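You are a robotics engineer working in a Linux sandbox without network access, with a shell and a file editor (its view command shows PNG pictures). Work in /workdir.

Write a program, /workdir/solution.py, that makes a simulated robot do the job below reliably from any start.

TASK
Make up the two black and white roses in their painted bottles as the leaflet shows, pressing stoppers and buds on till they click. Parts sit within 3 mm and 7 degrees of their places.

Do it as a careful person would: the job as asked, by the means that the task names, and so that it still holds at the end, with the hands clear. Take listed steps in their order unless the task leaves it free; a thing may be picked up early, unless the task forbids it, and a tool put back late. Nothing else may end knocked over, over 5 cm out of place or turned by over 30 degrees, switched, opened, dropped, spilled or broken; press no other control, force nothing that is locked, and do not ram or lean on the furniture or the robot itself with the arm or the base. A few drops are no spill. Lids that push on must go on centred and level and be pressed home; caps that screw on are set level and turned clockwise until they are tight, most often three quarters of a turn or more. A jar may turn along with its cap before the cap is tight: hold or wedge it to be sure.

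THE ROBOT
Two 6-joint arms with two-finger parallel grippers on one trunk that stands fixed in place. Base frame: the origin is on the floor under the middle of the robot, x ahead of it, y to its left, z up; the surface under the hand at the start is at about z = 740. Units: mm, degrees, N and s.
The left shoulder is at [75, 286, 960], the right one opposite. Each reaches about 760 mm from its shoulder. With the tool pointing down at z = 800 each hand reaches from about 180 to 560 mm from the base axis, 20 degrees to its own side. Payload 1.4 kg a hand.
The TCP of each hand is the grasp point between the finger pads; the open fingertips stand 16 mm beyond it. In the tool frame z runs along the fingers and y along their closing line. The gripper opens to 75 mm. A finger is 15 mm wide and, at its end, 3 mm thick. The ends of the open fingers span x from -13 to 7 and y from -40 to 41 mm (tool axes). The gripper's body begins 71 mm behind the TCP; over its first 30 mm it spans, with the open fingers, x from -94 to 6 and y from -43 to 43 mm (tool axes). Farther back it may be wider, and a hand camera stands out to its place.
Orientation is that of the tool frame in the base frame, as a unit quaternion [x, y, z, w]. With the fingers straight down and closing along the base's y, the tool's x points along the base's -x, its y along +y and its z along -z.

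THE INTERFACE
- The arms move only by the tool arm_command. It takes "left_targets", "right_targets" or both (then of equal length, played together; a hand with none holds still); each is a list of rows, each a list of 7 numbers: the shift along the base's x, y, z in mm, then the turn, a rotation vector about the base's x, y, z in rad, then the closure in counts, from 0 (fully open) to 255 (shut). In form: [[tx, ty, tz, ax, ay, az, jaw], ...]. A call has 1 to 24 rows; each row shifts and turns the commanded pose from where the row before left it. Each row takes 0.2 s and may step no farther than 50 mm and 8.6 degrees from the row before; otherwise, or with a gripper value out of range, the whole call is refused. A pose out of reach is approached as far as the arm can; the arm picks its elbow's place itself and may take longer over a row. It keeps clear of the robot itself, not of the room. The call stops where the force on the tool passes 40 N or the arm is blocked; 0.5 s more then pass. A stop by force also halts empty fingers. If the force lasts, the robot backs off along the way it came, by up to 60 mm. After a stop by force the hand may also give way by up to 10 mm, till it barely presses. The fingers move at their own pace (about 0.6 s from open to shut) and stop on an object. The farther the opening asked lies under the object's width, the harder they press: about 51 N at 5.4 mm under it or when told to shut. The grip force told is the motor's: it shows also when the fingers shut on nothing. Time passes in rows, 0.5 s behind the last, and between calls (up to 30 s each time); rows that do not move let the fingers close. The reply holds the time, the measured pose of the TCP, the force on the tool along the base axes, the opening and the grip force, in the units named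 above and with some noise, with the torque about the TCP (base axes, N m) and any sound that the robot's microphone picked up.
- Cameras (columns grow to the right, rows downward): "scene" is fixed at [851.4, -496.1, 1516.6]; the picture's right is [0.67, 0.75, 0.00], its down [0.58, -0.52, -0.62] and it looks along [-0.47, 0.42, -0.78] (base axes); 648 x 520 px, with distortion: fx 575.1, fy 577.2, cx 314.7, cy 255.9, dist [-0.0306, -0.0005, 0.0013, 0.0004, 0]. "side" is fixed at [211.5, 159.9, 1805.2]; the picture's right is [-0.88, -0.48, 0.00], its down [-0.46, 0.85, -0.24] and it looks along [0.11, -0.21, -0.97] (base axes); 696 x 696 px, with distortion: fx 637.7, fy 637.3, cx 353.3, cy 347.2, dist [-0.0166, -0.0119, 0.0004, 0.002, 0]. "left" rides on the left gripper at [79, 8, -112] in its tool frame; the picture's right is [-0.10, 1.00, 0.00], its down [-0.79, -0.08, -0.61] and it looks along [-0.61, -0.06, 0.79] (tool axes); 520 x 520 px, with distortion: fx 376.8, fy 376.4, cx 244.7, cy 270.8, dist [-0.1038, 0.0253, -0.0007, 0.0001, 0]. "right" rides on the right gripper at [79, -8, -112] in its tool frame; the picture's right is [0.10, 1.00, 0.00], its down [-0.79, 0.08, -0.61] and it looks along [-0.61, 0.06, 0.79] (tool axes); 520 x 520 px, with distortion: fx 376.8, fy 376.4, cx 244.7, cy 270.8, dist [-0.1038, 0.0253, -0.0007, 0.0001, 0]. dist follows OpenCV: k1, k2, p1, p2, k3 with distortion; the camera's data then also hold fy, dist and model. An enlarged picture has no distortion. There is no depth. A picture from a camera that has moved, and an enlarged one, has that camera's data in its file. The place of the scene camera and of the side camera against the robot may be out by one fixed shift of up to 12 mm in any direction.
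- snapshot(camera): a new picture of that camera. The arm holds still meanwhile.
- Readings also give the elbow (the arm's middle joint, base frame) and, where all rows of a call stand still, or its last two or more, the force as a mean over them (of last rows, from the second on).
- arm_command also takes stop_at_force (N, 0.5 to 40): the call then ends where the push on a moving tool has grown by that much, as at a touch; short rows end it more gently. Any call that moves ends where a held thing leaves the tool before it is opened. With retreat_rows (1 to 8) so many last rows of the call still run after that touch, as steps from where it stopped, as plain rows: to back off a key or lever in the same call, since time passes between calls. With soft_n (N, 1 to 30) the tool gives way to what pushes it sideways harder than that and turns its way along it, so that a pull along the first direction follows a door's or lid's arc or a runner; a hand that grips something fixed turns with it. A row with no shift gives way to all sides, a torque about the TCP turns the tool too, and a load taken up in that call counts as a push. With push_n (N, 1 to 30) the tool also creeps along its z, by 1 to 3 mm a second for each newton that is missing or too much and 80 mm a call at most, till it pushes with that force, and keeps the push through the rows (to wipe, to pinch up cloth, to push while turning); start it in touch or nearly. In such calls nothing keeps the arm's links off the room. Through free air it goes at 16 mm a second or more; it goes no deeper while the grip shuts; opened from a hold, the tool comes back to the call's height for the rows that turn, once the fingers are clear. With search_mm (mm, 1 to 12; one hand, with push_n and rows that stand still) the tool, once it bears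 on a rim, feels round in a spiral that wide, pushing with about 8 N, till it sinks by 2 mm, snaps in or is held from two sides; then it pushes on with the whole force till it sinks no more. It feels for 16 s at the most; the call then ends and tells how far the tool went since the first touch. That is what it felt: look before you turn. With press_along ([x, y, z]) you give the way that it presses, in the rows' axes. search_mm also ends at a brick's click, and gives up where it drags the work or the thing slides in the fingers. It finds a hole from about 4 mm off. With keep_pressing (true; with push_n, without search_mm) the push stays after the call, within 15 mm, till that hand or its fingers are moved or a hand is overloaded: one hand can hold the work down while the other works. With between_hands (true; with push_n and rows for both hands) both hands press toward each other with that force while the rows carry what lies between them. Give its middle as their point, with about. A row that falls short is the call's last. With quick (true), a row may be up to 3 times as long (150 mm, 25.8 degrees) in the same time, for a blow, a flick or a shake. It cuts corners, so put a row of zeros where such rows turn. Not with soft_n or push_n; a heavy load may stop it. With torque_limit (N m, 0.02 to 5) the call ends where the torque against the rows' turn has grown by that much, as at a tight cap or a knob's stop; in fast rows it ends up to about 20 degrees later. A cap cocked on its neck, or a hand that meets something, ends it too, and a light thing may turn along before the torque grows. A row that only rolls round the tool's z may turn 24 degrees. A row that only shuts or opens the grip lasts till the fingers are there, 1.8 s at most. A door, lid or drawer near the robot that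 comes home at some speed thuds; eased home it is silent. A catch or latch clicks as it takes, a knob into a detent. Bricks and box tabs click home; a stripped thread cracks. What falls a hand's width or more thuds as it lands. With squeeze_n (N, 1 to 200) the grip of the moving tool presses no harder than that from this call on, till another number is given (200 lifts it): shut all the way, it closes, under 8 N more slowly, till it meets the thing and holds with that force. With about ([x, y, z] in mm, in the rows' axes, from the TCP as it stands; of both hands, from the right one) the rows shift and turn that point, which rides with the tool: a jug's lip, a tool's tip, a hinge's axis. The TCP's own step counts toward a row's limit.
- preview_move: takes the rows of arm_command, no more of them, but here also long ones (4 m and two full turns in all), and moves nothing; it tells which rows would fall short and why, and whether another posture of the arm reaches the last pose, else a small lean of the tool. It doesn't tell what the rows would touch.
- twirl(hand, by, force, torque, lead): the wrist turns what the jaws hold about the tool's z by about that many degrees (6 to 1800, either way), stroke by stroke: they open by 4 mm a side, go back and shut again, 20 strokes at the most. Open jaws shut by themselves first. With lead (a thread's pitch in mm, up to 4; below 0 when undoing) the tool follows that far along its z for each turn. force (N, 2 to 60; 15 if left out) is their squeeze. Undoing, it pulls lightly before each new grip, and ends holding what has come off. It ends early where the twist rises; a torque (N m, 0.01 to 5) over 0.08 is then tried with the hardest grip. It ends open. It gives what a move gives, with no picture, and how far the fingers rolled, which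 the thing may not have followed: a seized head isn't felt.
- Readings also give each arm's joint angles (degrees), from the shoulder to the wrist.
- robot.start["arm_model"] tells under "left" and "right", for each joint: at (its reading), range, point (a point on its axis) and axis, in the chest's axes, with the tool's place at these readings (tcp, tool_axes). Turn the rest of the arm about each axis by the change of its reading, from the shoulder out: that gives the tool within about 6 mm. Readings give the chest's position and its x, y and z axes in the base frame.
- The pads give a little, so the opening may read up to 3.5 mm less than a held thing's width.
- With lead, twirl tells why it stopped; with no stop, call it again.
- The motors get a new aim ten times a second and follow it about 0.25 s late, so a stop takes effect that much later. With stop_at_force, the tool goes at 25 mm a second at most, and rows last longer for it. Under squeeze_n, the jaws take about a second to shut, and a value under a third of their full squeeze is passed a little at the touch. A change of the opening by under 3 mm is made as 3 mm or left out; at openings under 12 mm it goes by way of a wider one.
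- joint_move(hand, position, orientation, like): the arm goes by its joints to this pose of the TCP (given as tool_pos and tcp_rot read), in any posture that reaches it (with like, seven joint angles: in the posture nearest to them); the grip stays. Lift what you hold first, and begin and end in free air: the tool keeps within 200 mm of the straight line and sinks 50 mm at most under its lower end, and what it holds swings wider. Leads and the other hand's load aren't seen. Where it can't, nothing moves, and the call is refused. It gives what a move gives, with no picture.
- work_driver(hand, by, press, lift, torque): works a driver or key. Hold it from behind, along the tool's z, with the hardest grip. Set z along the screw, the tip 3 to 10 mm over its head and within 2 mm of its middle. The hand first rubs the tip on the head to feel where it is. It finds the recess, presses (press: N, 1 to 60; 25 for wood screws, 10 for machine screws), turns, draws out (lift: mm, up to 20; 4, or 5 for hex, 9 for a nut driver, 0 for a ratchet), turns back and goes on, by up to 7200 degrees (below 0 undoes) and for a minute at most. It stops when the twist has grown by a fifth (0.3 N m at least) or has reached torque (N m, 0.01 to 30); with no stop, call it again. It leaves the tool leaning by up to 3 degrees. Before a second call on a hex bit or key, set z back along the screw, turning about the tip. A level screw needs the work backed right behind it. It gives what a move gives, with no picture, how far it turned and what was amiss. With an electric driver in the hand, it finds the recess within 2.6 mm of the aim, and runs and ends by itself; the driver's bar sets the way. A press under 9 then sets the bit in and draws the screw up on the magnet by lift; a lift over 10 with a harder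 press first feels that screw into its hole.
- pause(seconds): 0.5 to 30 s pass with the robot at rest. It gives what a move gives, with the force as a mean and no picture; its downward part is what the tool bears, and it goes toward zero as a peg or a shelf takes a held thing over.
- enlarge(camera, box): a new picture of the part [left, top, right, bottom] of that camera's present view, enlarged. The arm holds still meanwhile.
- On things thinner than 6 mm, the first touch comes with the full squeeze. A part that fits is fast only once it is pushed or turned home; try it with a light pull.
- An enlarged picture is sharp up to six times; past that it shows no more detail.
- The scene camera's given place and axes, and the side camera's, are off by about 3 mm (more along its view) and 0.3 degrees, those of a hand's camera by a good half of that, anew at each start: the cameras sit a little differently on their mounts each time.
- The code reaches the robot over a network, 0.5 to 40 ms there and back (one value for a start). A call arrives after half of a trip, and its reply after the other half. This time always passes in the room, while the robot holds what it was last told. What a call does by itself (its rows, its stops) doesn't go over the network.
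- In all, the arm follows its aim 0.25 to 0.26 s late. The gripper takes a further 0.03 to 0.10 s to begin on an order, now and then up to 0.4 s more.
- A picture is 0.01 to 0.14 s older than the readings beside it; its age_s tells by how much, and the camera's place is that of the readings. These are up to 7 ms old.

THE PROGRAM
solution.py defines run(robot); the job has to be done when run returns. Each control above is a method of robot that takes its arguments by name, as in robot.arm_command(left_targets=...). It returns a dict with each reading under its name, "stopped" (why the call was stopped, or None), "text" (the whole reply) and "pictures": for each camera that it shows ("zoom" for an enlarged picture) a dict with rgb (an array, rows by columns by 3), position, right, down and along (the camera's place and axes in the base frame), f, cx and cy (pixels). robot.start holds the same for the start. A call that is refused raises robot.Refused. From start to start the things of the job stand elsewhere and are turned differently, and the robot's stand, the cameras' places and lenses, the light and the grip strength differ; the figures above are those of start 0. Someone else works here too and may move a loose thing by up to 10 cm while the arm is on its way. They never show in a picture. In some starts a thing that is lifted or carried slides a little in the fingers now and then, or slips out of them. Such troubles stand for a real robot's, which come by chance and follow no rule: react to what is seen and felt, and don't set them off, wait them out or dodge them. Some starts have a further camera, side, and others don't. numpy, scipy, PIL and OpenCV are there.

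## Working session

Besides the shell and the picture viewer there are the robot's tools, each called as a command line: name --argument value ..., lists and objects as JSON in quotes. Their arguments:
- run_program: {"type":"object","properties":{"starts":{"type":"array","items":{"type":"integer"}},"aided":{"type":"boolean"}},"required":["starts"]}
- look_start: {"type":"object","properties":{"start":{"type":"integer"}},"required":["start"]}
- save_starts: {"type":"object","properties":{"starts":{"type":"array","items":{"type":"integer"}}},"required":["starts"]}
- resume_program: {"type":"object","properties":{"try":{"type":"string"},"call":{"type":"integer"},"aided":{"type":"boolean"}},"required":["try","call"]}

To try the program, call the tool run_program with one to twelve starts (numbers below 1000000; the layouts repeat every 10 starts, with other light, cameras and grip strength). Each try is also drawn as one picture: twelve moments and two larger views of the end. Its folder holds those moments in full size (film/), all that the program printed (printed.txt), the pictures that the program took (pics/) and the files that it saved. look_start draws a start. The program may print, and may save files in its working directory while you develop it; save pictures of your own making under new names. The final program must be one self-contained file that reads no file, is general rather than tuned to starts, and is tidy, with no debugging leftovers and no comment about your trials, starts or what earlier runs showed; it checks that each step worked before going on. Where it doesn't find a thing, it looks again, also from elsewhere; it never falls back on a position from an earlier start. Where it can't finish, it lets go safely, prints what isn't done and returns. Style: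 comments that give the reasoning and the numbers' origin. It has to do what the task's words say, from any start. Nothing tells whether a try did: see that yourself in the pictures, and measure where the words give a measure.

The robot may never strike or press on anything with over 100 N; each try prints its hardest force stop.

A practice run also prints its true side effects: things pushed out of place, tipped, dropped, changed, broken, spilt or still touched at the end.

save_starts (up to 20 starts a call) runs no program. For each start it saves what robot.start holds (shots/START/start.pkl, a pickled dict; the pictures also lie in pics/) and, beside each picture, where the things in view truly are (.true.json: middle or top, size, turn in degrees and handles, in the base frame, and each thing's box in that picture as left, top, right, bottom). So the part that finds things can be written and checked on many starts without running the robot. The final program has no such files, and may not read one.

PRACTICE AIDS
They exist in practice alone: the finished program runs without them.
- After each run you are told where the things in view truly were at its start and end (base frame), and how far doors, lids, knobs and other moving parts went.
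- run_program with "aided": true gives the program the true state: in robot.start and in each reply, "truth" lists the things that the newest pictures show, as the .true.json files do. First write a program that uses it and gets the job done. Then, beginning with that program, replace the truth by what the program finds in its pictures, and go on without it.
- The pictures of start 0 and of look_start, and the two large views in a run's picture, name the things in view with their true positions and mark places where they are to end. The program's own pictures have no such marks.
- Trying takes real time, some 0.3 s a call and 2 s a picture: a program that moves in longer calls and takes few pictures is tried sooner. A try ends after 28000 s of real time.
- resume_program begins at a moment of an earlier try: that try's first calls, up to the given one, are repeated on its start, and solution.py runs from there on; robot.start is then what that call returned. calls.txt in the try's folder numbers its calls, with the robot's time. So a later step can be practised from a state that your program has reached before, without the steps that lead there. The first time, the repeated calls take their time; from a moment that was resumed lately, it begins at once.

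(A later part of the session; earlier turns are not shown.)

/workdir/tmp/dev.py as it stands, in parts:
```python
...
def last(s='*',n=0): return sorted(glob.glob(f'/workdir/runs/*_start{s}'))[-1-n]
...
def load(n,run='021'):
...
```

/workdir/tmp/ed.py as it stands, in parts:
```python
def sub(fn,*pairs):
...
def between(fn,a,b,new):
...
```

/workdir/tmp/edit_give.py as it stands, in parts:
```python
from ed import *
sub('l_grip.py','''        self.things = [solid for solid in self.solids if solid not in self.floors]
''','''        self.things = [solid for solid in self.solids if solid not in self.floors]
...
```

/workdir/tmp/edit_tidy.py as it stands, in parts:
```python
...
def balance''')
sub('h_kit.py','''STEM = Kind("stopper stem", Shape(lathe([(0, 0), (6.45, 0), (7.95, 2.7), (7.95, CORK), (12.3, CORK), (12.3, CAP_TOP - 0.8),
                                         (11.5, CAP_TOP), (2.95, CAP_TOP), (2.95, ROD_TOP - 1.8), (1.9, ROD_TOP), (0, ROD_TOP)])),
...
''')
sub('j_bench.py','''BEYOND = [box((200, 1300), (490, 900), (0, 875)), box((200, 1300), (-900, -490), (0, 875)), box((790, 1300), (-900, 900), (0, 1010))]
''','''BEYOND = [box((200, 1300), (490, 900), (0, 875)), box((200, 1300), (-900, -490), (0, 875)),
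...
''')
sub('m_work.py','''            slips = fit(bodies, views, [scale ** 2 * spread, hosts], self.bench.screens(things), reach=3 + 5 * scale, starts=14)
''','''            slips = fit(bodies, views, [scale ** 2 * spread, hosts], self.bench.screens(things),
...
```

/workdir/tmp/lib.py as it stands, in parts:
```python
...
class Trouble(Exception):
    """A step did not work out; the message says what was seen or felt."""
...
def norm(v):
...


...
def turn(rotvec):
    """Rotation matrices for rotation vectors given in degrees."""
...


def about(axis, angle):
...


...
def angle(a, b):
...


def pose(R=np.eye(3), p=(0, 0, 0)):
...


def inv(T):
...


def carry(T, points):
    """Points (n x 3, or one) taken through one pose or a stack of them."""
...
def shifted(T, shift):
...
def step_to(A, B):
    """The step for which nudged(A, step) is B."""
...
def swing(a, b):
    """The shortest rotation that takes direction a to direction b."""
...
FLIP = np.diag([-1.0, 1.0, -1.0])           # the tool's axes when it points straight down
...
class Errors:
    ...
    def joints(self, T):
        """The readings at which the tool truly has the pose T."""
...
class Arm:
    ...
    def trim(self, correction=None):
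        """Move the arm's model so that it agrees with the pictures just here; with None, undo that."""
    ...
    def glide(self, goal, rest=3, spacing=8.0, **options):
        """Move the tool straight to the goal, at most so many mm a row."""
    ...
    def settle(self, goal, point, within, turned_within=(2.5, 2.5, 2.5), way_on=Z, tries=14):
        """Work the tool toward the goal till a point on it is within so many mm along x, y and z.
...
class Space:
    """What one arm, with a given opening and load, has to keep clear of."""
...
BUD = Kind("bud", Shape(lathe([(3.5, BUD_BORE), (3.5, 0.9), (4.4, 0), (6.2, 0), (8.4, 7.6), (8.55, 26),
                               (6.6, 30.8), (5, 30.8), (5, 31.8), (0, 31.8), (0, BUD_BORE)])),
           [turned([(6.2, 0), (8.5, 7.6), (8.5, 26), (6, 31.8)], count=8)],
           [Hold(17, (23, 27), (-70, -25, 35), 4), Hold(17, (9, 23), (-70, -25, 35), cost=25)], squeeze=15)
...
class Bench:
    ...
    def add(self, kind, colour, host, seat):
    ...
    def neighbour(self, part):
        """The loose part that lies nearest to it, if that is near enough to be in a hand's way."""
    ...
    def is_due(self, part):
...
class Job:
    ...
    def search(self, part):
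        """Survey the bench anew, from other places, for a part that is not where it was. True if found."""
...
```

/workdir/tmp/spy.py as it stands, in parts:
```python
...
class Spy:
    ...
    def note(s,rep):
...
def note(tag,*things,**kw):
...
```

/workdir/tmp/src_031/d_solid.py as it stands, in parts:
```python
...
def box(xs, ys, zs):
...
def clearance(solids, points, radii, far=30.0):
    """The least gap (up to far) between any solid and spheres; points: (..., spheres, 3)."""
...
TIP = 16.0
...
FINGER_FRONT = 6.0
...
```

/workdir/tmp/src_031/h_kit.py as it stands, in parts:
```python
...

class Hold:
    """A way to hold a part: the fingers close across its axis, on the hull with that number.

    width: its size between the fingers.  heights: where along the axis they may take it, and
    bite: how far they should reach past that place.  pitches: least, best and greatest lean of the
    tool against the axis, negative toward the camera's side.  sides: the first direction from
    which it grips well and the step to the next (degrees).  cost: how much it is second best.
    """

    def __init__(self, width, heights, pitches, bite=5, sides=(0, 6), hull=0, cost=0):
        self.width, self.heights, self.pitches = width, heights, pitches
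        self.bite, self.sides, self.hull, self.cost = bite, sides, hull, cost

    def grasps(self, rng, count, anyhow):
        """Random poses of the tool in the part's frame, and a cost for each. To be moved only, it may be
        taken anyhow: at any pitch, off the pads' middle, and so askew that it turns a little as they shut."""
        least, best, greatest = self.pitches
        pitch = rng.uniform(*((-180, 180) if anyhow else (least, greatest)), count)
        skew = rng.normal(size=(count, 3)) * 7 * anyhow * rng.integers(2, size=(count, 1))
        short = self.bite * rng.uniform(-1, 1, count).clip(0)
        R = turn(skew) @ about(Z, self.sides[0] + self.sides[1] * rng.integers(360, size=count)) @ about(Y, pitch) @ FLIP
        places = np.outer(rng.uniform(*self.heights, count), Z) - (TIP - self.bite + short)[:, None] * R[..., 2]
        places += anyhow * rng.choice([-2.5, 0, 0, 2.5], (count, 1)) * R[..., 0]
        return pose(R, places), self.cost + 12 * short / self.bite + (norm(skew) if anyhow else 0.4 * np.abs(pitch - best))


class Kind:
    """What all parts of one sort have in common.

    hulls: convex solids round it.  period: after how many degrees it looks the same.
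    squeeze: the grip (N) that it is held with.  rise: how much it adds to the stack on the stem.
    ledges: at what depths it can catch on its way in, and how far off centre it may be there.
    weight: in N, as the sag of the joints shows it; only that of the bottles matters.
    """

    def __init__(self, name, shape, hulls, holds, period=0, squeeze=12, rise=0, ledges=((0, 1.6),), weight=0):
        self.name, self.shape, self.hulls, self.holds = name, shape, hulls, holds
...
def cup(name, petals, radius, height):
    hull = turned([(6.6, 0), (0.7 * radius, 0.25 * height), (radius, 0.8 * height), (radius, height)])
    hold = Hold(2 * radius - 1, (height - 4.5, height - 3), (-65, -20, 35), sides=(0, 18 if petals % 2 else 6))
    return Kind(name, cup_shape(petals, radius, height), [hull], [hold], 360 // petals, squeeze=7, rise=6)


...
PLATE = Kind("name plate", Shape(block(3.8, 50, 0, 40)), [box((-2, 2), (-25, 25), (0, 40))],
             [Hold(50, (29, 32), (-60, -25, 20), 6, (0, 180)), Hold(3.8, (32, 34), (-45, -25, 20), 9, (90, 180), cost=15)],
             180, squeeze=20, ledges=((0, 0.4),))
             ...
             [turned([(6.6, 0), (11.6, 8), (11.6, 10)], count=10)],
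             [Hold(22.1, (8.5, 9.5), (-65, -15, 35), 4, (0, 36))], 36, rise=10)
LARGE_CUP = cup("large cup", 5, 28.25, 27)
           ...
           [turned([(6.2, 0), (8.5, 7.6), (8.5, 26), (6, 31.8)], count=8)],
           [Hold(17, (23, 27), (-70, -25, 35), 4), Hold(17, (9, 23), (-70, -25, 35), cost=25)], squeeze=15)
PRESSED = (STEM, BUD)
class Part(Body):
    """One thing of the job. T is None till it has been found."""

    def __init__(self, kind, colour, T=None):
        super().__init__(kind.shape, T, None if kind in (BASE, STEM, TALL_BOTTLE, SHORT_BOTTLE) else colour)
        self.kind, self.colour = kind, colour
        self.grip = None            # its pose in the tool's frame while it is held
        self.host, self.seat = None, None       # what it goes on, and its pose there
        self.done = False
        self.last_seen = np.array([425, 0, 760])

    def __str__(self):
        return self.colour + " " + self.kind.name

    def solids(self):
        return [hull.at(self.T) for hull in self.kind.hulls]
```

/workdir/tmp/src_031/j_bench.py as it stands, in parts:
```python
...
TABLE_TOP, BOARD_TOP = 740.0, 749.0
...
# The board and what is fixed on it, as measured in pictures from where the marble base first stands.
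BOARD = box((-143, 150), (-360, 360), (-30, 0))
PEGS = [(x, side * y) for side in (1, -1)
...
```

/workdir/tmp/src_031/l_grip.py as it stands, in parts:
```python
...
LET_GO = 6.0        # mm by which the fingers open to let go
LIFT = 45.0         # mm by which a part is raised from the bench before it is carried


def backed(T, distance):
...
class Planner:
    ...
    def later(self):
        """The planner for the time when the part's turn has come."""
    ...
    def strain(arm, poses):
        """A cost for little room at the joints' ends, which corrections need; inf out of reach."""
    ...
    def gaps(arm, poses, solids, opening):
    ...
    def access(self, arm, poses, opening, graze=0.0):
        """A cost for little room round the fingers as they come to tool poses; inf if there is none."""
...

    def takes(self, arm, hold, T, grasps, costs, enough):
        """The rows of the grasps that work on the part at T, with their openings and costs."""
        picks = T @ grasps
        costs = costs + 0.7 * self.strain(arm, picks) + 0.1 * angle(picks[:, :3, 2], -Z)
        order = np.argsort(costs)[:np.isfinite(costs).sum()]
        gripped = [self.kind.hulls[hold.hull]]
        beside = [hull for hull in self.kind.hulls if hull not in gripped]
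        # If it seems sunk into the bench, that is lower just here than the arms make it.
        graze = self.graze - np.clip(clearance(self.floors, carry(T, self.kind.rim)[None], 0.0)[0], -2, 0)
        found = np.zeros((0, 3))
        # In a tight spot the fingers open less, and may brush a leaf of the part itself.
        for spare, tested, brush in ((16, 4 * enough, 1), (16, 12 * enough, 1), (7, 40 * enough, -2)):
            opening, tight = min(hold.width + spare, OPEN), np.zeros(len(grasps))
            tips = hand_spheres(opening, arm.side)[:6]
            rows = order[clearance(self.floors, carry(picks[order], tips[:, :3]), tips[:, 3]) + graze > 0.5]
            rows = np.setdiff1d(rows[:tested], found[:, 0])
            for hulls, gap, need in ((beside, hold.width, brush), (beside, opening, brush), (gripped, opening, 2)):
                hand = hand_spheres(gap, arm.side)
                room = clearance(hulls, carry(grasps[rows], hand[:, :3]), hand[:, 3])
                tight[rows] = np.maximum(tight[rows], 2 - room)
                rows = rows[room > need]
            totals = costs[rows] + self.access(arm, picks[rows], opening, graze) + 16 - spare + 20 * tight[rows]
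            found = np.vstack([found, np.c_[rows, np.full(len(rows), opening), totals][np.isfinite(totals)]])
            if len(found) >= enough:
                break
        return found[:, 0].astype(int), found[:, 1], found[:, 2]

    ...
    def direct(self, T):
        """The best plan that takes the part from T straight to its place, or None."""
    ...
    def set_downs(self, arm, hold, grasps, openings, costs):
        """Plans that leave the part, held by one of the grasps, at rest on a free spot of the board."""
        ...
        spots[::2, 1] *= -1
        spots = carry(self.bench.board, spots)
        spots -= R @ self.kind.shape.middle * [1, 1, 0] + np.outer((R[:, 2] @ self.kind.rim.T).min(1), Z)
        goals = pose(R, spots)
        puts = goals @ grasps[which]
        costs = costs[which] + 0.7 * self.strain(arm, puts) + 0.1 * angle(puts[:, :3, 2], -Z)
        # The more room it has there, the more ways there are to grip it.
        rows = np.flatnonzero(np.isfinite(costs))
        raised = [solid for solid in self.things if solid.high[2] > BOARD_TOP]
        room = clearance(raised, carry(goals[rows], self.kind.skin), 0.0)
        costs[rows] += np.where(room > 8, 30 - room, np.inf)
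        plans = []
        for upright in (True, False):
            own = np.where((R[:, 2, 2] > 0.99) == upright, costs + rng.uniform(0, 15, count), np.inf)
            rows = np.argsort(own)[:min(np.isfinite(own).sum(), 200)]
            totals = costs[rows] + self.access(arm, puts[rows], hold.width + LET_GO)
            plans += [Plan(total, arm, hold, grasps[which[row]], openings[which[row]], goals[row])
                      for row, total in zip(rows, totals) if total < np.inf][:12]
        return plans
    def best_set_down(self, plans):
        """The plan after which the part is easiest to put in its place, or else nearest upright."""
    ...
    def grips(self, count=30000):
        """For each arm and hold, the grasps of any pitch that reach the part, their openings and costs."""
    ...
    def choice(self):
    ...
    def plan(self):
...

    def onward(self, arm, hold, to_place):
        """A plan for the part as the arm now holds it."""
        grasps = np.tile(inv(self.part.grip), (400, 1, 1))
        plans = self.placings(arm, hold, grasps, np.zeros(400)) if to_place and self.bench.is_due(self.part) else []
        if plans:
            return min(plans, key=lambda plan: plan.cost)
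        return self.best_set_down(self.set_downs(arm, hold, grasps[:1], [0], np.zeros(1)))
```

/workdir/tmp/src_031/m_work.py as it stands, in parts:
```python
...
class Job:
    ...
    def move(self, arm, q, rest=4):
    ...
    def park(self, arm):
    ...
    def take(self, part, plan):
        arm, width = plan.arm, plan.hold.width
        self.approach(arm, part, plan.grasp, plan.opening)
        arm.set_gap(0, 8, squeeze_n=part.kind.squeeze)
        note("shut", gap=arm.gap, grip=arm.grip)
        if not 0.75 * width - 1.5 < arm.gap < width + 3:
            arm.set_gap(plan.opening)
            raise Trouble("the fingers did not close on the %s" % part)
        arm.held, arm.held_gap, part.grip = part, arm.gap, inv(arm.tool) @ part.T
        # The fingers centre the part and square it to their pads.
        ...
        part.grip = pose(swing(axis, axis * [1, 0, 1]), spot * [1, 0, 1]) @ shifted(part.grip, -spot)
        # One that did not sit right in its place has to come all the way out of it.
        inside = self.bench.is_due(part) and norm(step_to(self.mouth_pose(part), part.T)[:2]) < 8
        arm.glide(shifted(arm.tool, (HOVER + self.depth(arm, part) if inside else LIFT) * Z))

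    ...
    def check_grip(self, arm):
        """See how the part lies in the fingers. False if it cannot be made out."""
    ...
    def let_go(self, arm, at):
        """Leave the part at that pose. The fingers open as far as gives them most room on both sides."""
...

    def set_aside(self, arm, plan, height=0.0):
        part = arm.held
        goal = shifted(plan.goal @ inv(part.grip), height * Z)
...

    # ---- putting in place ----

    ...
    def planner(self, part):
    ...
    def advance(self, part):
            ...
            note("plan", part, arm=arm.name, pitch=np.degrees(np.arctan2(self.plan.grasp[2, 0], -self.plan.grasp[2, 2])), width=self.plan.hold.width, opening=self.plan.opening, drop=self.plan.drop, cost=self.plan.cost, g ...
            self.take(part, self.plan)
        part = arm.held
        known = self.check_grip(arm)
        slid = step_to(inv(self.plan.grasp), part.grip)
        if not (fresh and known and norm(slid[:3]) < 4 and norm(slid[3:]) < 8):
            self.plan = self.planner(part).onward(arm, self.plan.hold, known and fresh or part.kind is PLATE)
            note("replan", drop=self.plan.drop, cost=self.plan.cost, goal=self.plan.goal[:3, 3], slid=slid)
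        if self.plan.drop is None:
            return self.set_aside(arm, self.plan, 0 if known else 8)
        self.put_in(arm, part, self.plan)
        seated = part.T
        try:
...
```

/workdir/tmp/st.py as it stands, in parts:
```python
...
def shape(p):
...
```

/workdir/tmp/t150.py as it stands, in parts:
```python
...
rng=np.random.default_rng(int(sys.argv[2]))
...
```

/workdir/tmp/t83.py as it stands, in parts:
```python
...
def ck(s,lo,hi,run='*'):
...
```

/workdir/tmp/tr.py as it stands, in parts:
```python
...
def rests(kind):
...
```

View /workdir/tmp/a.png

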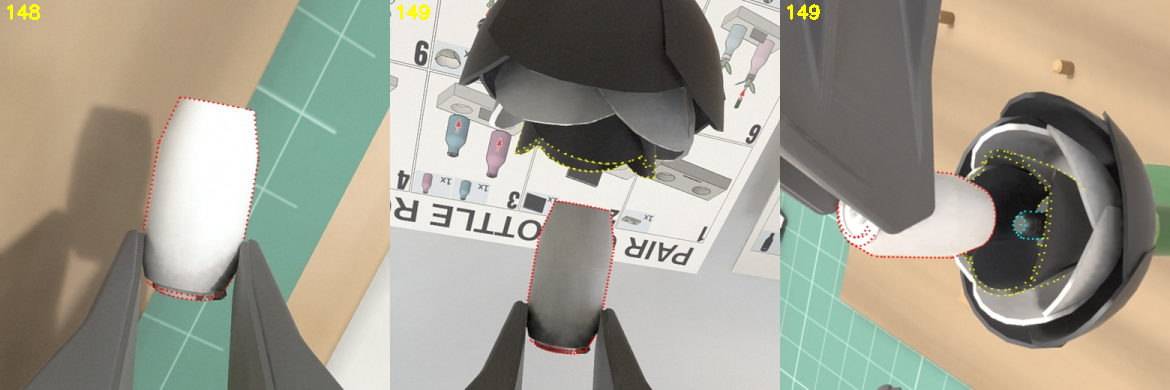

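```bash
cd /workdir/src; cat > ../tmp/ed32.py <<'E'
from ed import *
sub('j_bench.py','BOARD = box((-143, 150), (-360, 360), (-30, 0))','BOARD = box((-140, 160), (-360, 360), (-30, 0))')
between('h_kit.py','class Hold:','class Kind:','''class Hold:
    """A way to hold a part: the fingers close across its axis, on the hull with that number.

    width: its size between the fingers.  heights: where along the axis they may take it, and
    bite: how far they should reach past that place.  pitches: least, best and greatest lean of the
    tool against the axis, negative toward the camera's side.  sides: the first direction from
    which it grips well and the step to the next (degrees).  cost: how much it is second best.
    secure: the least bite for a part that tapers, and so tends to be squeezed out of the fingertips.
    """

    def __init__(self, width, heights, pitches, bite=5, sides=(0, 6), hull=0, cost=0, secure=0):
        self.width, self.heights, self.pitches = width, heights, pitches
        self.bite, self.sides, self.hull, self.cost, self.secure = bite, sides, hull, cost, secure

    def grasps(self, rng, count, anyhow):
        """Random poses of the tool in the part's frame, and a cost for each. To be moved only, it may be taken
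        anyhow: at any pitch, by the very tips, off the pads' middle, and so askew that it turns as they shut."""
        least, best, greatest = self.pitches
        pitch = rng.uniform(*((-180, 180) if anyhow else (least, greatest)), count)
        skew = rng.normal(size=(count, 3)) * 7 * anyhow * rng.integers(2, size=(count, 1))
        bite = self.bite - (self.bite - self.secure * (not anyhow)) * rng.uniform(-1, 1, count).clip(0)
        R = turn(skew) @ about(Z, self.sides[0] + self.sides[1] * rng.integers(360, size=count)) @ about(Y, pitch) @ FLIP
        places = np.outer(rng.uniform(*self.heights, count), Z) - (TIP - bite)[:, None] * R[..., 2]
        places += anyhow * rng.choice([-2.5, 0, 0, 2.5], (count, 1)) * R[..., 0]
        costs = self.cost + 12 * (1 - bite / self.bite) + 20 * (self.secure - bite).clip(0)
        return pose(R, places), costs + (norm(skew) if anyhow else 0.4 * np.abs(pitch - best))

    def is_shaky(self, grip, gap):
        """Whether a tapering part, at that pose between fingers so far apart, is only just held or has twisted.
        The pads' give and the hollows between petals take up to an eighth off the width."""
        spots = carry(grip, np.outer(np.linspace(*self.heights, 9), Z))
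        bite = (TIP - spots[np.abs(spots[:, 0]) < FINGER_FRONT + 1, 2]).max(initial=0)
        return self.secure > 0 and (bite < self.secure - 0.8 or gap < 0.86 * self.width)


''')
sub('h_kit.py','''    hold = Hold(2 * radius - 1, (height - 4.5, height - 3), (-65, -20, 35), sides=(0, 18 if petals % 2 else 6))
''','''    hold = Hold(2 * radius - 1, (height - 4.5, height - 3), (-65, -20, 35), 5, (0, 18 if petals % 2 else 6), secure=2.5)
''',
'(-65, -15, 35), 4, (0, 36))]','(-65, -15, 35), 4, (0, 36), secure=2.5)]',
'''[Hold(17, (23, 27), (-70, -25, 35), 4), Hold(17, (9, 23), (-70, -25, 35), cost=25)], squeeze=15)''',
'''[Hold(17, (23, 26.5), (-70, -25, 35), 4, secure=2), Hold(17, (9, 23), (-70, -25, 35), cost=25, secure=2)],
           squeeze=15)''',
'''    """One thing of the job. T is None till it has been found."""

''','''    """One thing of the job. T is None till it has been found."""

    shaky_grips = 0         # how often it was put down again for being only just held

''')
sub('l_grip.py','''    def onward(self, arm, hold, to_place):''','''    def shuffle(self, arm, hold):
        """The tool's way, low and without a turn, that takes the held part to the nearest roomy spot
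        on the board. Its last pose is straight over that spot. None if there is no such way."""
        part, board, count = self.part, self.bench.board, 1500
        rim = carry(inv(board) @ part.T, self.kind.rim)
        shifts = np.c_[self.rng.uniform(-110, 110, (count, 2)), np.full(count, 0.8 - rim[:, 2].min())]
        inland = np.minimum(rim.min(0) + shifts - BOARD.low, BOARD.high - rim.max(0) - shifts)[:, :2].min(1)
        shifts = shifts @ board[:3, :3].T
        room = np.minimum(inland, self.room(shifted(part.T, shifts)))
        costs = np.where(room > 8, 0.25 * norm(shifts) - room, np.inf) + 0.7 * self.strain(arm, shifted(arm.tool, shifts))
        space = Space(arm, self.solids, load=carry(part.grip, self.kind.skin))
        for shift in shifts[np.argsort(costs)[:min(np.isfinite(costs).sum(), 200)]]:
            way = shifted(arm.tool, np.linspace(0 * Z, shift * [1, 1, 0], 10) + (max(shift[2], 0) + SKIM) * Z)
            at_ends = self.access(arm, shifted(arm.tool, shift[None]), hold.width + LET_GO, 2.0)[0]
            if shift[2] > -15 and at_ends < np.inf and space.gaps(arm.errors.joints(way[1:])).min() > 2:
                return way[0], way[-1], shifted(part.T, shift)

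    def onward(self, arm, hold, to_place):''',
'''        raised = [solid for solid in self.things if solid.high[2] > BOARD_TOP]
        room = clearance(raised, carry(goals[rows], self.kind.skin), 0.0)
''','''        room = self.room(goals[rows])
''',
'''    def takes(self, arm, hold, T''','''    def room(self, poses):
        """How far the part, at each of the poses, is from what stands on the bench."""
        return clearance([solid for solid in self.things if solid.high[2] > BOARD_TOP], carry(poses, self.kind.skin), 0.0)

    def takes(self, arm, hold, T''',
'''LIFT = 45.0         # mm by which a part is raised from the bench before it is carried
''','''LIFT = 45.0         # mm by which a part is raised from the bench before it is carried
SKIM = 7.0          # the same for one that is only just held; from there it cannot land upside down
''')
sub('l_grip.py','''        """The tool's way, low and without a turn, that takes the held part to the nearest roomy spot
        on the board. Its last pose is straight over that spot. None if there is no such way."""''',
'''        """A low way, without a turn, that takes the held part to the nearest roomy spot on the board:
        the tool's poses at its two ends and the part's pose on that spot. None if there is none."""''',
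'return way[0], way[-1], shifted(part.T, shift)','return way[[0, -1]], shifted(part.T, shift)',
'at_ends','letting_go')
sub('m_work.py','''        # One that did not sit right in its place has to come all the way out of it.
        inside''','''
    def lift(self, arm, part):
        # One that did not sit right in its place has to come all the way out of it.
        inside''')
between('m_work.py','    def set_aside(self','    # ---- putting in place','''    def set_down(self, arm, at, height=0.0):
        """From over a spot on the bench, let go of the held part so many mm above its pose there."""
        goal = shifted(at @ inv(arm.held.grip), height * Z)
        arm.glide(shifted(goal, 1 * Z), 2)
        arm.settle(goal, arm.held.grip[:3, 3], (3, 3, 1), tries=6)
        self.let_go(arm, at)

    def set_aside(self, arm, plan, height=0.0):
        self.park(arm.other)
        self.move(arm, arm.errors.joints(shifted(plan.goal @ inv(arm.held.grip), (height + LIFT) * Z)), 0)
        self.set_down(arm, plan.goal, height)

    def is_shaky(self, arm, part):
        """Whether the grip on the part should be bettered before it is carried. After a few tries it has to do."""
        shaky = part.shaky_grips < 4 and self.plan.hold.is_shaky(part.grip, arm.gap)
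        part.shaky_grips += shaky
        return shaky

    def shuffle(self, arm, part):
        """Move a part that is only just held out into the open, to be gripped anew. False if there is no way."""
        found = self.planner(part).shuffle(arm, self.plan.hold)
        note("shuffle", part, to=found[1][:3, 3] - part.T[:3, 3] if found else None)
        if found:
            for tool in found[0]:
                arm.glide(tool, 2, spacing=5)
            self.set_down(arm, found[1], 1)
        return bool(found)

''')
sub('m_work.py','''            self.take(part, self.plan)
        part = arm.held
        known = self.check_grip(arm)
        slid = step_to(inv(self.plan.grasp), part.grip)
        if not (fresh and known and norm(slid[:3]) < 4 and norm(slid[3:]) < 8):
            self.plan = self.planner(part).onward(arm, self.plan.hold, known and fresh or part.kind is PLATE)
''','''            self.take(part, self.plan)
            if self.is_shaky(arm, part) and self.shuffle(arm, part):
                return
            self.lift(arm, part)
        part = arm.held
        known = self.check_grip(arm)
        sound = fresh and known and not self.is_shaky(arm, part)
        slid = step_to(inv(self.plan.grasp), part.grip)
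        if not (sound and norm(slid[:3]) < 4 and norm(slid[3:]) < 8):
            self.plan = self.planner(part).onward(arm, self.plan.hold, sound or part.kind is PLATE)
''')
E
PYTHONPATH=../tmp python3 ../tmp/ed32.py; cd ..; ./build.sh tmp/spy.py tmp/e11.py; sed -n 1,58p src/d_solid.py; cat tmp/t150.py
```

```text
# --------------------------------------------------------------------------------------
# Solids, for keeping clear of things and for knowing what hides what.
# --------------------------------------------------------------------------------------

class Solid:
    """A convex solid, held as its corners and its bounding planes."""

    def __init__(self, corners, planes=None):
        self.corners = np.asarray(corners, float)
        if planes is None:
            planes = ConvexHull(self.corners).equations
            planes = planes[np.unique(planes.round(3), axis=0, return_index=True)[1]]
        self.planes = planes
        self.low, self.high = self.corners.min(0), self.corners.max(0)

    def at(self, T):
        return Solid(carry(T, self.corners), self.planes @ inv(T))

    def distance(self, points):
        """Signed distance; beside an edge it is on the short side, which is the safe one."""
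        return (points @ self.planes[:, :3].T + self.planes[:, 3]).max(-1)

    def hides(self, eye, points, margin=0.0):
        """Which lines of sight pass through the solid, grown by the margin."""
        start = self.planes[:, :3] @ eye + self.planes[:, 3] - margin
        slope = (points - eye) @ self.planes[:, :3].T
        cut = -start / np.where(np.abs(slope) < 1e-9, 1e-9, slope)
        enter = np.where(slope < -1e-9, cut, 0).max(-1)
        leave = np.where(slope >= -1e-9, cut, 1).min(-1)
        return np.maximum(enter, 0) < np.minimum(leave, 1)


def box(xs, ys, zs):
    return Solid(list(itertools.product(xs, ys, zs)))


def ring(radius, z, count=12, centre=(0, 0)):
    around = np.linspace(0, 2 * np.pi, count, endpoint=False)
    return np.c_[centre[0] + radius * np.cos(around), centre[1] + radius * np.sin(around), np.full(count, z)]


def turned(profile, centre=(0, 0), count=12):
    """The convex solid of revolution round z through the (radius, z) pairs."""
    return Solid(np.vstack([ring(r, z, count, centre) for r, z in profile]))


def clearance(solids, points, radii, far=30.0):
    """The least gap (up to far) between any solid and spheres; points: (..., spheres, 3)."""
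    flat = points.reshape(-1, 3)
    reach = np.broadcast_to(radii, points.shape[:-1]).ravel()
    gap = np.full(len(flat), far, float)
    if len(flat):
        x, y, z = np.ascontiguousarray(flat.T)
        pad = far + np.max(radii)
        low, high = flat.min(0) - pad, flat.max(0) + pad
        for solid in solids:
            if (solid.low > high).any() or (solid.high < low).any():
# robustness of plan(): (a) pose noise on marginal states, (b) part moved by up to 10 cm
import sys,re
from t83 import *
np.set_printoptions(precision=0,suppress=True,linewidth=160)
rng=np.random.default_rng(int(sys.argv[2]))
states=[]
for d in sorted(glob.glob('/workdir/runs/02[679]_start*')):
    run,s=d.split('/')[-1].split('_start');last=None
    for l in open(d+'/log.txt'):
        w=l.split()
        if len(w)>2 and w[2]=='attempt': last=int(w[0]),' '.join(w[3:])
        if len(w)>2 and w[2]=='plan': states.append((run,int(s),*last,float(re.search(r'cost=([0-9.]+)',l)[1])))
mode=sys.argv[1]
if mode=='a': states=[s for s in states if s[-1]>38]
print(len(states),flush=True)
for i in rng.permutation(len(states)):
    run,s,c,name,cost=states[i]
    try: (job,_),=ck(s,c,c,run)
    except Exception as e: continue
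    p=next((p for p in job.bench.parts if not p.done and str(p)==name),None)
    if p is None or p.T is None: continue
    for a in job.arms: a.trim()
    if mode=='a':
        m=p.middle;p.T=shifted(p.T,rng.normal(size=3)*[1.2,1.2,.8])
    else:
        if p.kind in (PLATE,STEM): continue
        P=job.planner(p);T0=p.T
        for k in range(200):
            an=rng.uniform(0,6.283);T=shifted(T0,rng.uniform(30,100)*np.array([np.cos(an),np.sin(an),0]))
            pts=carry(T,p.kind.rim);onb=(np.abs(carry(inv(job.bench.board),pts)[:,:2]-[3.5,0])<[146.5,360]).all(1)
            if onb.any() and not onb.all(): continue
            T=shifted(T,((BOARD_TOP if onb.all() else TABLE_TOP)-pts[:,2].min())*Z);m=carry(T,p.shape.middle)
            if not(255<m[0]<680 and abs(m[1])<420): continue
            if clearance([x for x in P.things if x not in job.bench.clutter],carry(T,p.kind.skin)[None],0.0)[0]>8: break
        else: continue
        p.T=T
    t=time.time();P=job.planner(p)
    try:
        pl=P.plan();r='ok %.0f %s graze %s'%(pl.cost,pl.drop,P.graze)
    except Trouble as e: r='FAIL nb=%s'%job.bench.neighbour(p)
    print(run,s,c,name,p.middle,'tilt %.0f'%angle(p.T[:3,2],Z),'was %.0f'%cost,r,'%.0fs'%(time.time()-t),flush=True)
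```

```bash
cd /workdir/tmp; cat > t156.py <<'E'
# chains of plans for tapering parts; mode a: as they lay; mode e: laid against the board's edge
import sys,re
from t83 import *
np.set_printoptions(precision=0,suppress=True,linewidth=160)
def bite(grip,h):
    p=carry(grip,np.outer(np.linspace(*h.heights,9),Z));return (TIP-p[np.abs(p[:,0])<7,2]).max(initial=0)
def chain(job,p):
    out=[]
    for k in range(5):
        P=job.planner(p)
        try: pl=P.plan()
        except Trouble: return out+['FAIL nb=%s'%job.bench.neighbour(p)]
        g=inv(pl.grasp);s='%s b%.1f c%.0f%s'%(pl.arm.name[0],bite(g,pl.hold),pl.cost,' g%.1f'%P.graze if P.graze else '')
        if pl.hold.is_shaky(g,pl.hold.width):
            a=pl.arm;q0,gap,jaw=a.q,a.gap,a.jaw;a.q=a.errors.joints(p.T@pl.grasp);a.gap=pl.hold.width;a.jaw=255;p.grip=g
            f=job.planner(p).shuffle(a,pl.hold);a.q,a.gap,a.jaw=q0,gap,jaw;p.grip=None
            if f: out.append(s+' SHUFFLE %s'%(f[1][:3,3]-p.T[:3,3]));p.T=shifted(f[1],-.8*Z);continue
            s+=' NOSHUFFLE'
        if pl.drop is not None: return out+[s+' direct']
        out.append(s+' aside t%.0f'%angle(pl.goal[:3,2],Z));p.T=shifted(pl.goal,-.8*Z)
    return out+['LOOP']
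def states():
    S=[]
    for d in sorted(glob.glob('/workdir/runs/02[679]_start*')+glob.glob('/workdir/runs/031_start*')):
        run,s=d.split('/')[-1].split('_start');last=None;seen=set()
        for l in open(d+'/log.txt'):
            w=l.split()
            if len(w)>2 and w[2]=='attempt': last=int(w[0]),' '.join(w[3:])
            if len(w)>2 and w[2]=='inspect': tilt=float(re.search(r'tilt=(\S+)',l)[1]);n=int(w[-1][1:])
            if len(w)>2 and w[2]=='plan' and re.search('bud|cup|calyx',last[1]) and (last[1] not in seen or 'calyx' in last[1]):
                seen.add(last[1]);S.append((run,int(s),*last,tilt,n))
    return S
if __name__=='__main__':
    mode,seed=sys.argv[1],int(sys.argv[2]);rng=np.random.default_rng(seed);S=states()
    if mode=='a':
        S=[s for s in S if s[4]>15];S=[S[i] for i in np.random.default_rng(0).permutation(len(S))]
        S.sort(key=lambda s:(s[1],s[2]) not in ((158,656),(78,629),(68,969),(163,1153),(153,831)));S=S[seed::2]
    for run,s,c,name,tilt,n in S:
        try: (job,_),=ck(s,c,c,run)
        except Exception as e: continue
        o=pickle.load(open(f'/workdir/runs/{run}_start{s}/ov/{n:03d}.pkl','rb'))
        p=next((p for p in job.bench.parts if not p.done and str(p)==name),None)
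        if p is None or not job.bench.is_due(p): continue
        p.T=o['bodies'][0]
        for a in job.arms: a.trim()
        t=time.time();m=p.middle;print(run,s,c,name,m,'t%.0f'%tilt,' | '.join(chain(job,p)),'%.0fs'%(time.time()-t),flush=True)
E
(timeout 420 python3 t156.py a 0 > o0.txt 2>&1 &); timeout 420 python3 t156.py a 1 > o1.txt 2>&1; sleep 2; cat o0.txt o1.txt | cut -c1-190 | sed 's/ black//; s/ white/ W/; s/ green//'
```

```text
031 158 656 calyx [266. 130. 747.] t60 r b3.7 c42 aside t59 | r b3.6 c34 direct 7s
027 78 629 calyx [264. 130. 748.] t60 l b4.0 c47 aside t59 | l b2.5 c46 direct 7s
031 163 1153 bud [324. 130. 749.] t90 l b2.6 c27 aside t90 | l b4.7 c34 direct 4s
027 75 1020 bud [413. 386. 759.] t90 l b4.6 c27 direct 0s
031 171 810 medium cup [275. 288. 756.] t20 r b5.0 c32 direct 0s
026 69 1237 W bud [602. -96. 758.] t91 r b3.6 c50 direct 0s
031 165 1049 W bud [ 427. -297.  757.] t90 r b3.6 c48 direct 0s
029 161 940 W bud [ 383. -205.  758.] t90 r b4.3 c14 aside t90 | r b3.4 c36 direct 5s
029 149 1093 W bud [598. -95. 758.] t88 r b3.1 c40 direct 0s
026 62 1459 W bud [ 284. -269.  757.] t90 r b3.3 c34 direct 0s
026 61 1317 W bud [ 382. -204.  757.] t90 r b4.1 c15 aside t90 | r b4.6 c33 direct 6s
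026 63 1528 bud [325. 130. 749.] t90 r b2.4 c21 aside t90 | r b2.3 c30 direct 4s
029 149 1018 bud [343. 163. 757.] t91 l b2.9 c16 aside t90 | l b4.2 c30 direct 5s
031 157 831 W medium cup [ 593. -272.  756.] t55 r b5.2 c16 aside t65 | r b5.2 c22 direct 2s
031 152 1317 bud [377. 292. 758.] t90 l b4.1 c28 direct 0s
027 73 997 medium cup [322. 343. 756.] t52 l b5.7 c15 aside t65 | l b5.3 c22 direct 3s
029 145 806 medium cup [325. 217. 755.] t42 r b5.3 c32 direct 0s
026 66 991 bud [481. 329. 757.] t90 l b5.1 c36 direct 0s
027 71 977 bud [363. 147. 758.] t90 l b5.2 c49 aside t90 | l b4.2 c30 direct 10s
026 67 1286 W bud [ 442. -379.  758.] t90 r b4.1 c34 aside t90 | r b4.3 c31 direct 8s
031 155 1110 medium cup [324. 216. 755.] t42 r b5.1 c32 direct 0s
026 60 1386 W bud [ 380. -174.  757.] t91 r b4.4 c21 aside t90 | r b4.6 c31 direct 6s
031 156 1052 W bud [ 286. -142.  758.] t91 r b4.2 c14 aside t90 | r b3.2 c31 direct 5s
026 64 1019 W bud [ 639. -351.  749.] t91 r b4.1 c37 aside t90 | r b4.8 c32 direct 5s
027 83 1314 small cup [318. 256. 752.] t56 l b5.4 c36 direct 0s
029 142 1266 bud [379. 292. 758.] t89 l b4.6 c27 direct 0s
026 67 981 W medium cup [ 592. -272.  756.] t54 r b5.1 c15 aside t65 | r b5.5 c25 direct 2s
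027 76 878 bud [482. 330. 758.] t90 l b4.4 c36 direct 0s
026 63 1587 W bud [ 596. -355.  747.] t90 r b5.2 c38 aside t90 | r b3.9 c31 direct 7s
029 141 1163 W bud [ 383. -205.  758.] t90 r b4.0 c16 aside t90 | r b4.5 c31 direct 7s
027 82 1116 W bud [ 282. -268.  757.] t90 r b2.5 c34 direct 0s
027 72 1123 W bud [ 282. -269.  757.] t90 r b2.8 c34 direct 0s
031 155 1274 bud [413. 386. 758.] t90 l b2.9 c38 direct 0s
026 53 1300 bud [324. 130. 749.] t90 l b2.1 c22 aside t90 | l b3.5 c31 direct 4s
027 83 1097 medium cup [324. 342. 755.] t52 l b5.2 c14 aside t65 | l b5.3 c37 direct 2s
026 66 1131 W bud [ 289. -140.  758.] t90 r b4.1 c15 aside t90 | r b4.3 c49 direct 6s
026 65 1113 bud [413. 387. 758.] t90 l b5.0 c30 direct 0s
029 147 951 W medium cup [ 594. -272.  756.] t54 r b5.3 c15 aside t65 | r b5.0 c24 direct 2s
027 74 1222 bud [335. 124. 759.] t90 l b4.1 c17 aside t90 | l b2.3 c33 direct 5s
027 78 1309 W bud [321. -65. 758.] t91 r b4.4 c41 direct 0s
027 79 1125 W bud [598. -96. 760.] t90 r b4.7 c36 direct 0s
031 154 888 bud [336. 123. 758.] t90 l b4.2 c18 aside t90 | l b4.2 c31 direct 6s
027 75 1086 W bud [ 428. -299.  759.] t90 r b3.1 c43 direct 0s
031 165 816 medium cup [325. 216. 755.] t42 r b5.3 c31 direct 0s
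027 79 1045 bud [343. 164. 758.] t90 l b4.1 c15 aside t90 | l b2.8 c30 direct 5s
031 171 977 bud [363. 147. 758.] t90 l b5.1 c45 aside t90 | l b3.4 c31 direct 9s
031 165 1003 bud [413. 385. 758.] t90 l b4.9 c31 direct 0s
027 73 1341 W bud [ 594. -355.  749.] t88 r b4.2 c31 aside t90 | r b4.2 c41 direct 5s
026 63 1332 medium cup [324. 343. 756.] t49 l b5.2 c17 aside t65 | l b5.0 c23 direct 3s
027 71 793 medium cup [277. 287. 754.] t20 r b5.2 c35 direct 0s
026 68 1426 bud [289. 379. 757.] t90 l b4.3 c16 aside t90 | l b3.5 c35 direct 7s
027 74 1419 W bud [ 640. -351.  748.] t91 r b2.5 c34 aside t90 | r b3.4 c32 direct 6s
029 142 1321 W bud [ 282. -268.  758.] t90 r b2.4 c37 direct 0s
031 155 1341 W bud [ 428. -297.  757.] t90 r b4.0 c19 aside t90 | r b4.5 c33 direct 6s
027 82 1066 bud [379. 292. 757.] t90 l b4.7 c28 direct 0s
029 143 1251 small cup [319. 255. 751.] t56 l b4.8 c37 direct 0s
027 77 886 W medium cup [ 593. -274.  756.] t55 r b5.3 c19 aside t65 | r b5.3 c23 direct 3s
027 72 1064 bud [379. 292. 759.] t90 l b4.4 c26 direct 0s
026 68 969 calyx [265. 129. 748.] t60 r b4.0 c44 aside t59 | r b3.2 c33 direct 6s
031 153 831 medium cup [324. 342. 756.] t52 l b5.4 c12 aside t65 | l b5.3 c26 direct 2s
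029 161 716 medium cup [276. 288. 755.] t20 r b5.1 c33 direct 0s
027 70 1228 W bud [ 379. -174.  756.] t90 l b2.3 c66 direct 0s
027 70 1180 bud [323. 175. 758.] t90 l b3.7 c33 direct 0s
031 163 1113 small cup [319. 256. 753.] t56 l b4.9 c36 direct 0s
027 77 1105 bud [374. 238. 758.] t90 l b4.9 c28 direct 0s
029 144 940 bud [335. 124. 758.] t89 l b4.0 c19 aside t90 | l b2.8 c32 direct 6s
026 53 1251 small cup [319. 256. 752.] t56 l b5.0 c35 direct 0s
029 151 974 bud [363. 147. 758.] t90 l b5.3 c49 aside t90 | l b3.4 c31 direct 11s
029 147 1229 W bud [ 443. -378.  757.] t90 r b4.2 c25 aside t90 | r b3.2 c32 direct 7s
026 56 1066 W bud [ 287. -142.  757.] t90 r b4.4 c15 aside t90 | r b2.2 c34 direct 7s
029 146 1040 bud [478. 330. 757.] t90 l b4.6 c38 direct 0s
029 151 788 medium cup [276. 288. 755.] t20 r b5.1 c33 direct 0s
031 154 967 W bud [ 640. -351.  749.] t90 r b2.9 c58 direct 0s
027 76 926 W bud [ 289. -141.  757.] t91 r b3.7 c14 aside t90 | r b3.9 c30 direct 6s
031 150 1116 bud [324. 174. 758.] t91 l b4.0 c32 direct 0s
026 65 880 medium cup [324. 217. 755.] t42 r b5.1 c33 direct 0s
026 61 1268 bud [365. 144. 758.] t89 l b3.5 c66 direct 0s
029 146 1098 W bud [ 289. -139.  758.] t90 l b4.2 c16 aside t90 | l b2.3 c32 direct 6s
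029 145 1003 bud [413. 387. 758.] t90 l b4.6 c30 direct 0s
026 61 1056 medium cup [276. 288. 754.] t20 r b5.2 c32 direct 0s
026 65 1172 W bud [ 427. -299.  758.] t90 r b3.6 c55 direct 0s
027 83 1431 W bud [ 596. -356.  750.] t90 r b5.4 c22 aside t90 | r b3.0 c34 direct 5s
027 73 1207 small cup [318. 256. 752.] t56 l b5.2 c36 direct 0s
026 56 1006 bud [479. 332. 758.] t90 l b4.2 c37 direct 0s
031 157 1115 W bud [ 441. -380.  757.] t90 r b3.7 c27 aside t90 | r b4.1 c31 direct 7s
029 141 892 medium cup [277. 287. 754.] t20 r b5.3 c35 direct 0s
031 159 1145 W bud [ 555. -174.  757.] t90 r b5.6 c20 aside t90 | r b4.6 c31 direct 6s
026 53 1383 W bud [ 596. -356.  749.] t90 r b4.3 c28 aside t90 | r b4.1 c33 direct 7s
029 145 1058 W bud [ 428. -299.  758.] t90 r b2.7 c60 direct 0s
026 63 1464 small cup [319. 257. 753.] t56 l b5.1 c36 direct 0s
026 68 1207 W medium cup [587. -92. 756.] t48 r b5.1 c15 aside t65 | r b5.6 c24 direct 3s
031 150 1173 W bud [ 379. -175.  756.] t90 l b3.5 c66 direct 0s
026 64 935 bud [334. 123. 758.] t89 l b4.1 c17 aside t90 | l b3.8 c31 direct 6s
027 83 1350 bud [324. 130. 748.] t90 l b2.2 c22 aside t90 | l b2.6 c37 direct 8s
029 140 1290 W bud [ 379. -175.  755.] t90 r b4.3 c17 aside t90 | r b4.1 c31 direct 6s
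029 161 881 bud [364. 143. 758.] t90 l b2.7 c78 direct 0s
029 144 1012 W bud [ 638. -350.  748.] t90 r b3.5 c36 aside t90 | r b4.0 c31 direct 3s
029 143 1377 W bud [ 596. -357.  747.] t90 r b4.9 c22 aside t90 | r b3.7 c34 direct 4s
026 53 1021 medium cup [324. 343. 755.] t51 l b5.3 c12 aside t65 | l b5.1 c25 direct 3s
029 140 1232 bud [324. 175. 758.] t90 l b3.0 c33 direct 0s
027 73 1266 bud [323. 131. 749.] t90 l b2.9 c29 aside t90 | l b3.9 c31 direct 5s
026 67 1222 bud [374. 239. 757.] t90 l b3.9 c30 direct 0s
027 75 848 medium cup [325. 216. 755.] t42 r b5.4 c30 direct 0s
031 163 861 medium cup [325. 342. 756.] t52 l b5.0 c22 aside t65 | l b5.1 c24 direct 2s
027 71 1055 W bud [ 382. -205.  759.] t90 r b2.4 c155 direct 0s
026 62 1398 bud [379. 292. 758.] t90 l b4.1 c29 direct 0s
026 68 1509 W bud [322. -65. 758.] t91 r b4.1 c37 direct 0s
029 147 1174 bud [375. 239. 758.] t90 l b4.1 c31 direct 0s
027 78 979 W medium cup [585. -91. 755.] t50 r b5.0 c16 aside t65 | r b5.3 c20 direct 3s
029 141 1082 bud [364. 147. 757.] t90 l b4.0 c45 aside t90 | l b3.7 c31 direct 7s
031 156 999 bud [481. 330. 757.] t90 l b4.5 c36 direct 0s
031 159 1050 bud [344. 163. 757.] t91 l b4.0 c16 aside t90 | l b3.3 c31 direct 5s
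029 143 1042 medium cup [323. 342. 754.] t52 l b5.0 c17 aside t65 | l b5.2 c25 direct 3s
026 60 1327 bud [324. 174. 758.] t90 l b3.7 c35 direct 0s
031 152 1386 W bud [ 282. -268.  757.] t90 r b4.1 c39 direct 0s
031 171 1068 W bud [ 382. -205.  756.] t90 r b4.0 c17 aside t90 | r b3.5 c32 direct 8s
031 157 1063 bud [375. 239. 758.] t90 l b4.2 c27 direct 0s
027 78 1208 bud [288. 377. 756.] t90 l b2.2 c21 aside t90 | l b4.3 c53 direct 6s
026 68 992 calyx [375. 213. 757.] t60 l b2.9 c32 direct 1s
027 77 1156 W bud [ 442. -379.  758.] t90 r b4.2 c29 aside t90 | r b4.0 c33 direct 7s
029 143 1298 bud [324. 130. 748.] t90 r b2.7 c35 aside t90 | r b4.5 c31 direct 5s
```

```bash
cd /workdir/src; cat > ../tmp/ed33.py <<'E'
from ed import *
between('l_grip.py','    def best_set_down(self','    def grips(self','''    def best_set_down(self, plans):
        """The plan after which the part is easiest to put in its place, or else nearest upright.
        Its cost is raised by that of what follows."""
        plans = sorted(plans, key=lambda plan: plan.cost + 0.2 * angle(plan.goal[:3, 2], Z))
        tried = []
        for plan in plans[:24]:
            after = self.later.direct(plan.goal)
            plan.cost += after.cost if after else 200 + angle(plan.goal[:3, 2], Z)
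            tried.append(plan)
            if sum(plan.cost < 200 for plan in tried) >= 3:
                break
        if not tried:
            raise Trouble("no grip reaches the %s" % self.part)
        return min(tried, key=lambda plan: plan.cost)

''')
between('l_grip.py','        plan = due and self.direct(part.T)','    def shuffle(','''        direct = self.direct(part.T) if due else None
        # For a tapering part, two easy grips are better than one that has no room to spare.
        if direct and (direct.cost < 50 or not direct.hold.secure):
            return direct
        if self.kind is PLATE:      # once it lies flat, no grip on it can stand it in its slot
            raise Trouble("no grip reaches the %s" % part)
        count = 30000 if self.choice() > 60 else 250000         # few grasps fit in an awkward spot
        for self.graze in (0.0, 1.5, 3.0):      # the arm is soft enough to rest a fingertip on the board
            plans = [plan for grips in self.grips(count) for plan in self.set_downs(*grips)]
            if plans or direct:
                break
        if direct and not plans:
            return direct
        aside = self.best_set_down(plans)
        return direct if direct and direct.cost < aside.cost else aside

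''')
E
PYTHONPATH=../tmp python3 ../tmp/ed33.py; cd ..; ./build.sh tmp/spy.py tmp/e11.py; cd tmp; cat > t157.py <<'E'
from t156 import *
seed=int(sys.argv[1]);rng=np.random.default_rng(seed);S=states()
def lay(job,p):
    P=job.planner(p);B=job.bench.board
    for k in range(500):
        lying=p.kind is BUD or rng.uniform()<.5
        down=(X if p.kind is BUD else p.kind.rests[np.abs(p.kind.rests[:,2])<.9][0]) if lying else -Z
        yaw=rng.uniform(0,360) if rng.uniform()<.5 or p.kind is not BUD else 90*rng.integers(4)+rng.normal()*5
        R=about(Z,yaw)@swing(down,-Z);rim=p.kind.rim@R.T;low=rim[:,2].min()
        v=p.shape.vertices@R.T;v=v[v[:,2]-low<9.5]
        e=rng.choice(4,p=[.5,.2,.15,.15]);g=rng.uniform(0,2)
        at=[(-140-g-v[:,0].max(),rng.uniform(-350,350)),(160+g-v[:,0].min(),rng.uniform(-350,350)),(rng.uniform(-130,150),360+g-v[:,1].min()),(rng.uniform(-130,150),-360-g-v[:,1].max())][e]
        T=B@pose(R,[*at,-9-low]);m=carry(T,p.shape.middle)
        if not(255<m[0]<660 and abs(m[1])<420): continue
        if clearance([x for x in P.things if x not in job.bench.clutter],carry(T,p.kind.skin)[None],0.0)[0]>10: p.T=T;return e
for i in rng.permutation(len(S)):
    run,s,c,name,tilt,n=S[i]
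    if 'cup' in name and rng.uniform()<.75: continue
    try: (job,_),=ck(s,c,c,run)
    except Exception as e: continue
    p=next((p for p in job.bench.parts if not p.done and str(p)==name),None)
    if p is None or not job.bench.is_due(p): continue
    for a in job.arms: a.trim()
    e=lay(job,p)
    if e is None: continue
    t=time.time();m=p.middle;print(s,c,name,'e%d'%e,m,'t%.0f'%angle(p.T[:3,2],Z),' | '.join(chain(job,p)),'%.0fs'%(time.time()-t),flush=True)
E
(timeout 300 python3 t157.py 0 > o0.txt 2>&1 &); timeout 300 python3 t157.py 1 > o1.txt 2>&1; sleep 2; cat o0.txt o1.txt | wc -l; cat o0.txt o1.txt | grep -E "FAIL|LOOP|SHUF|Error|Trace| g[0-9]" | cut -c1-190 | sed 's/ black//; s/ white/ W/; s/ green//'
```

```text
56
78 777 calyx e1 [ 586. -128.  748.] t59 r b0.5 c143 g1.5 SHUFFLE [-43. -25.  10.] | r b3.3 c36 direct 10s
156 1052 W bud e2 [524. 372. 748.] t90 FAIL nb=None 37s
145 1003 bud e1 [657.  62. 749.] t90 FAIL nb=None 31s
69 1163 bud e1 [648.  11. 749.] t90 l b1.2 c142 g1.5 aside t90 | l b4.0 c31 direct 21s
Traceback (most recent call last):
IndexError: index 0 is out of bounds for axis 0 with size 0
79 1125 W bud e1 [ 649. -268.  749.] t90 r b4.8 c89 g1.5 aside t90 | r b3.5 c32 direct 17s
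60 1386 W bud e2 [523. 380. 749.] t90 FAIL nb=None 37s
56 634 calyx e2 [513. 368. 745.] t0 FAIL nb=black bud 24s
53 1383 W bud e1 [644. -13. 749.] t90 FAIL nb=None 20s
67 729 calyx e2 [570. 310. 745.] t0 FAIL nb=None 14s
77 1156 W bud e2 [521. 316. 748.] t90 l b4.0 c99 g1.5 aside t90 | l b2.6 c31 direct 23s
72 1123 W bud e2 [512. 375. 748.] t90 FAIL nb=None 39s
142 893 calyx e0 [ 258. -282.  748.] t59 r b0.4 c144 SHUFFLE [ 37. -35.  10.] | r b3.5 c65 aside t59 | r b2.9 c37 direct 9s
```

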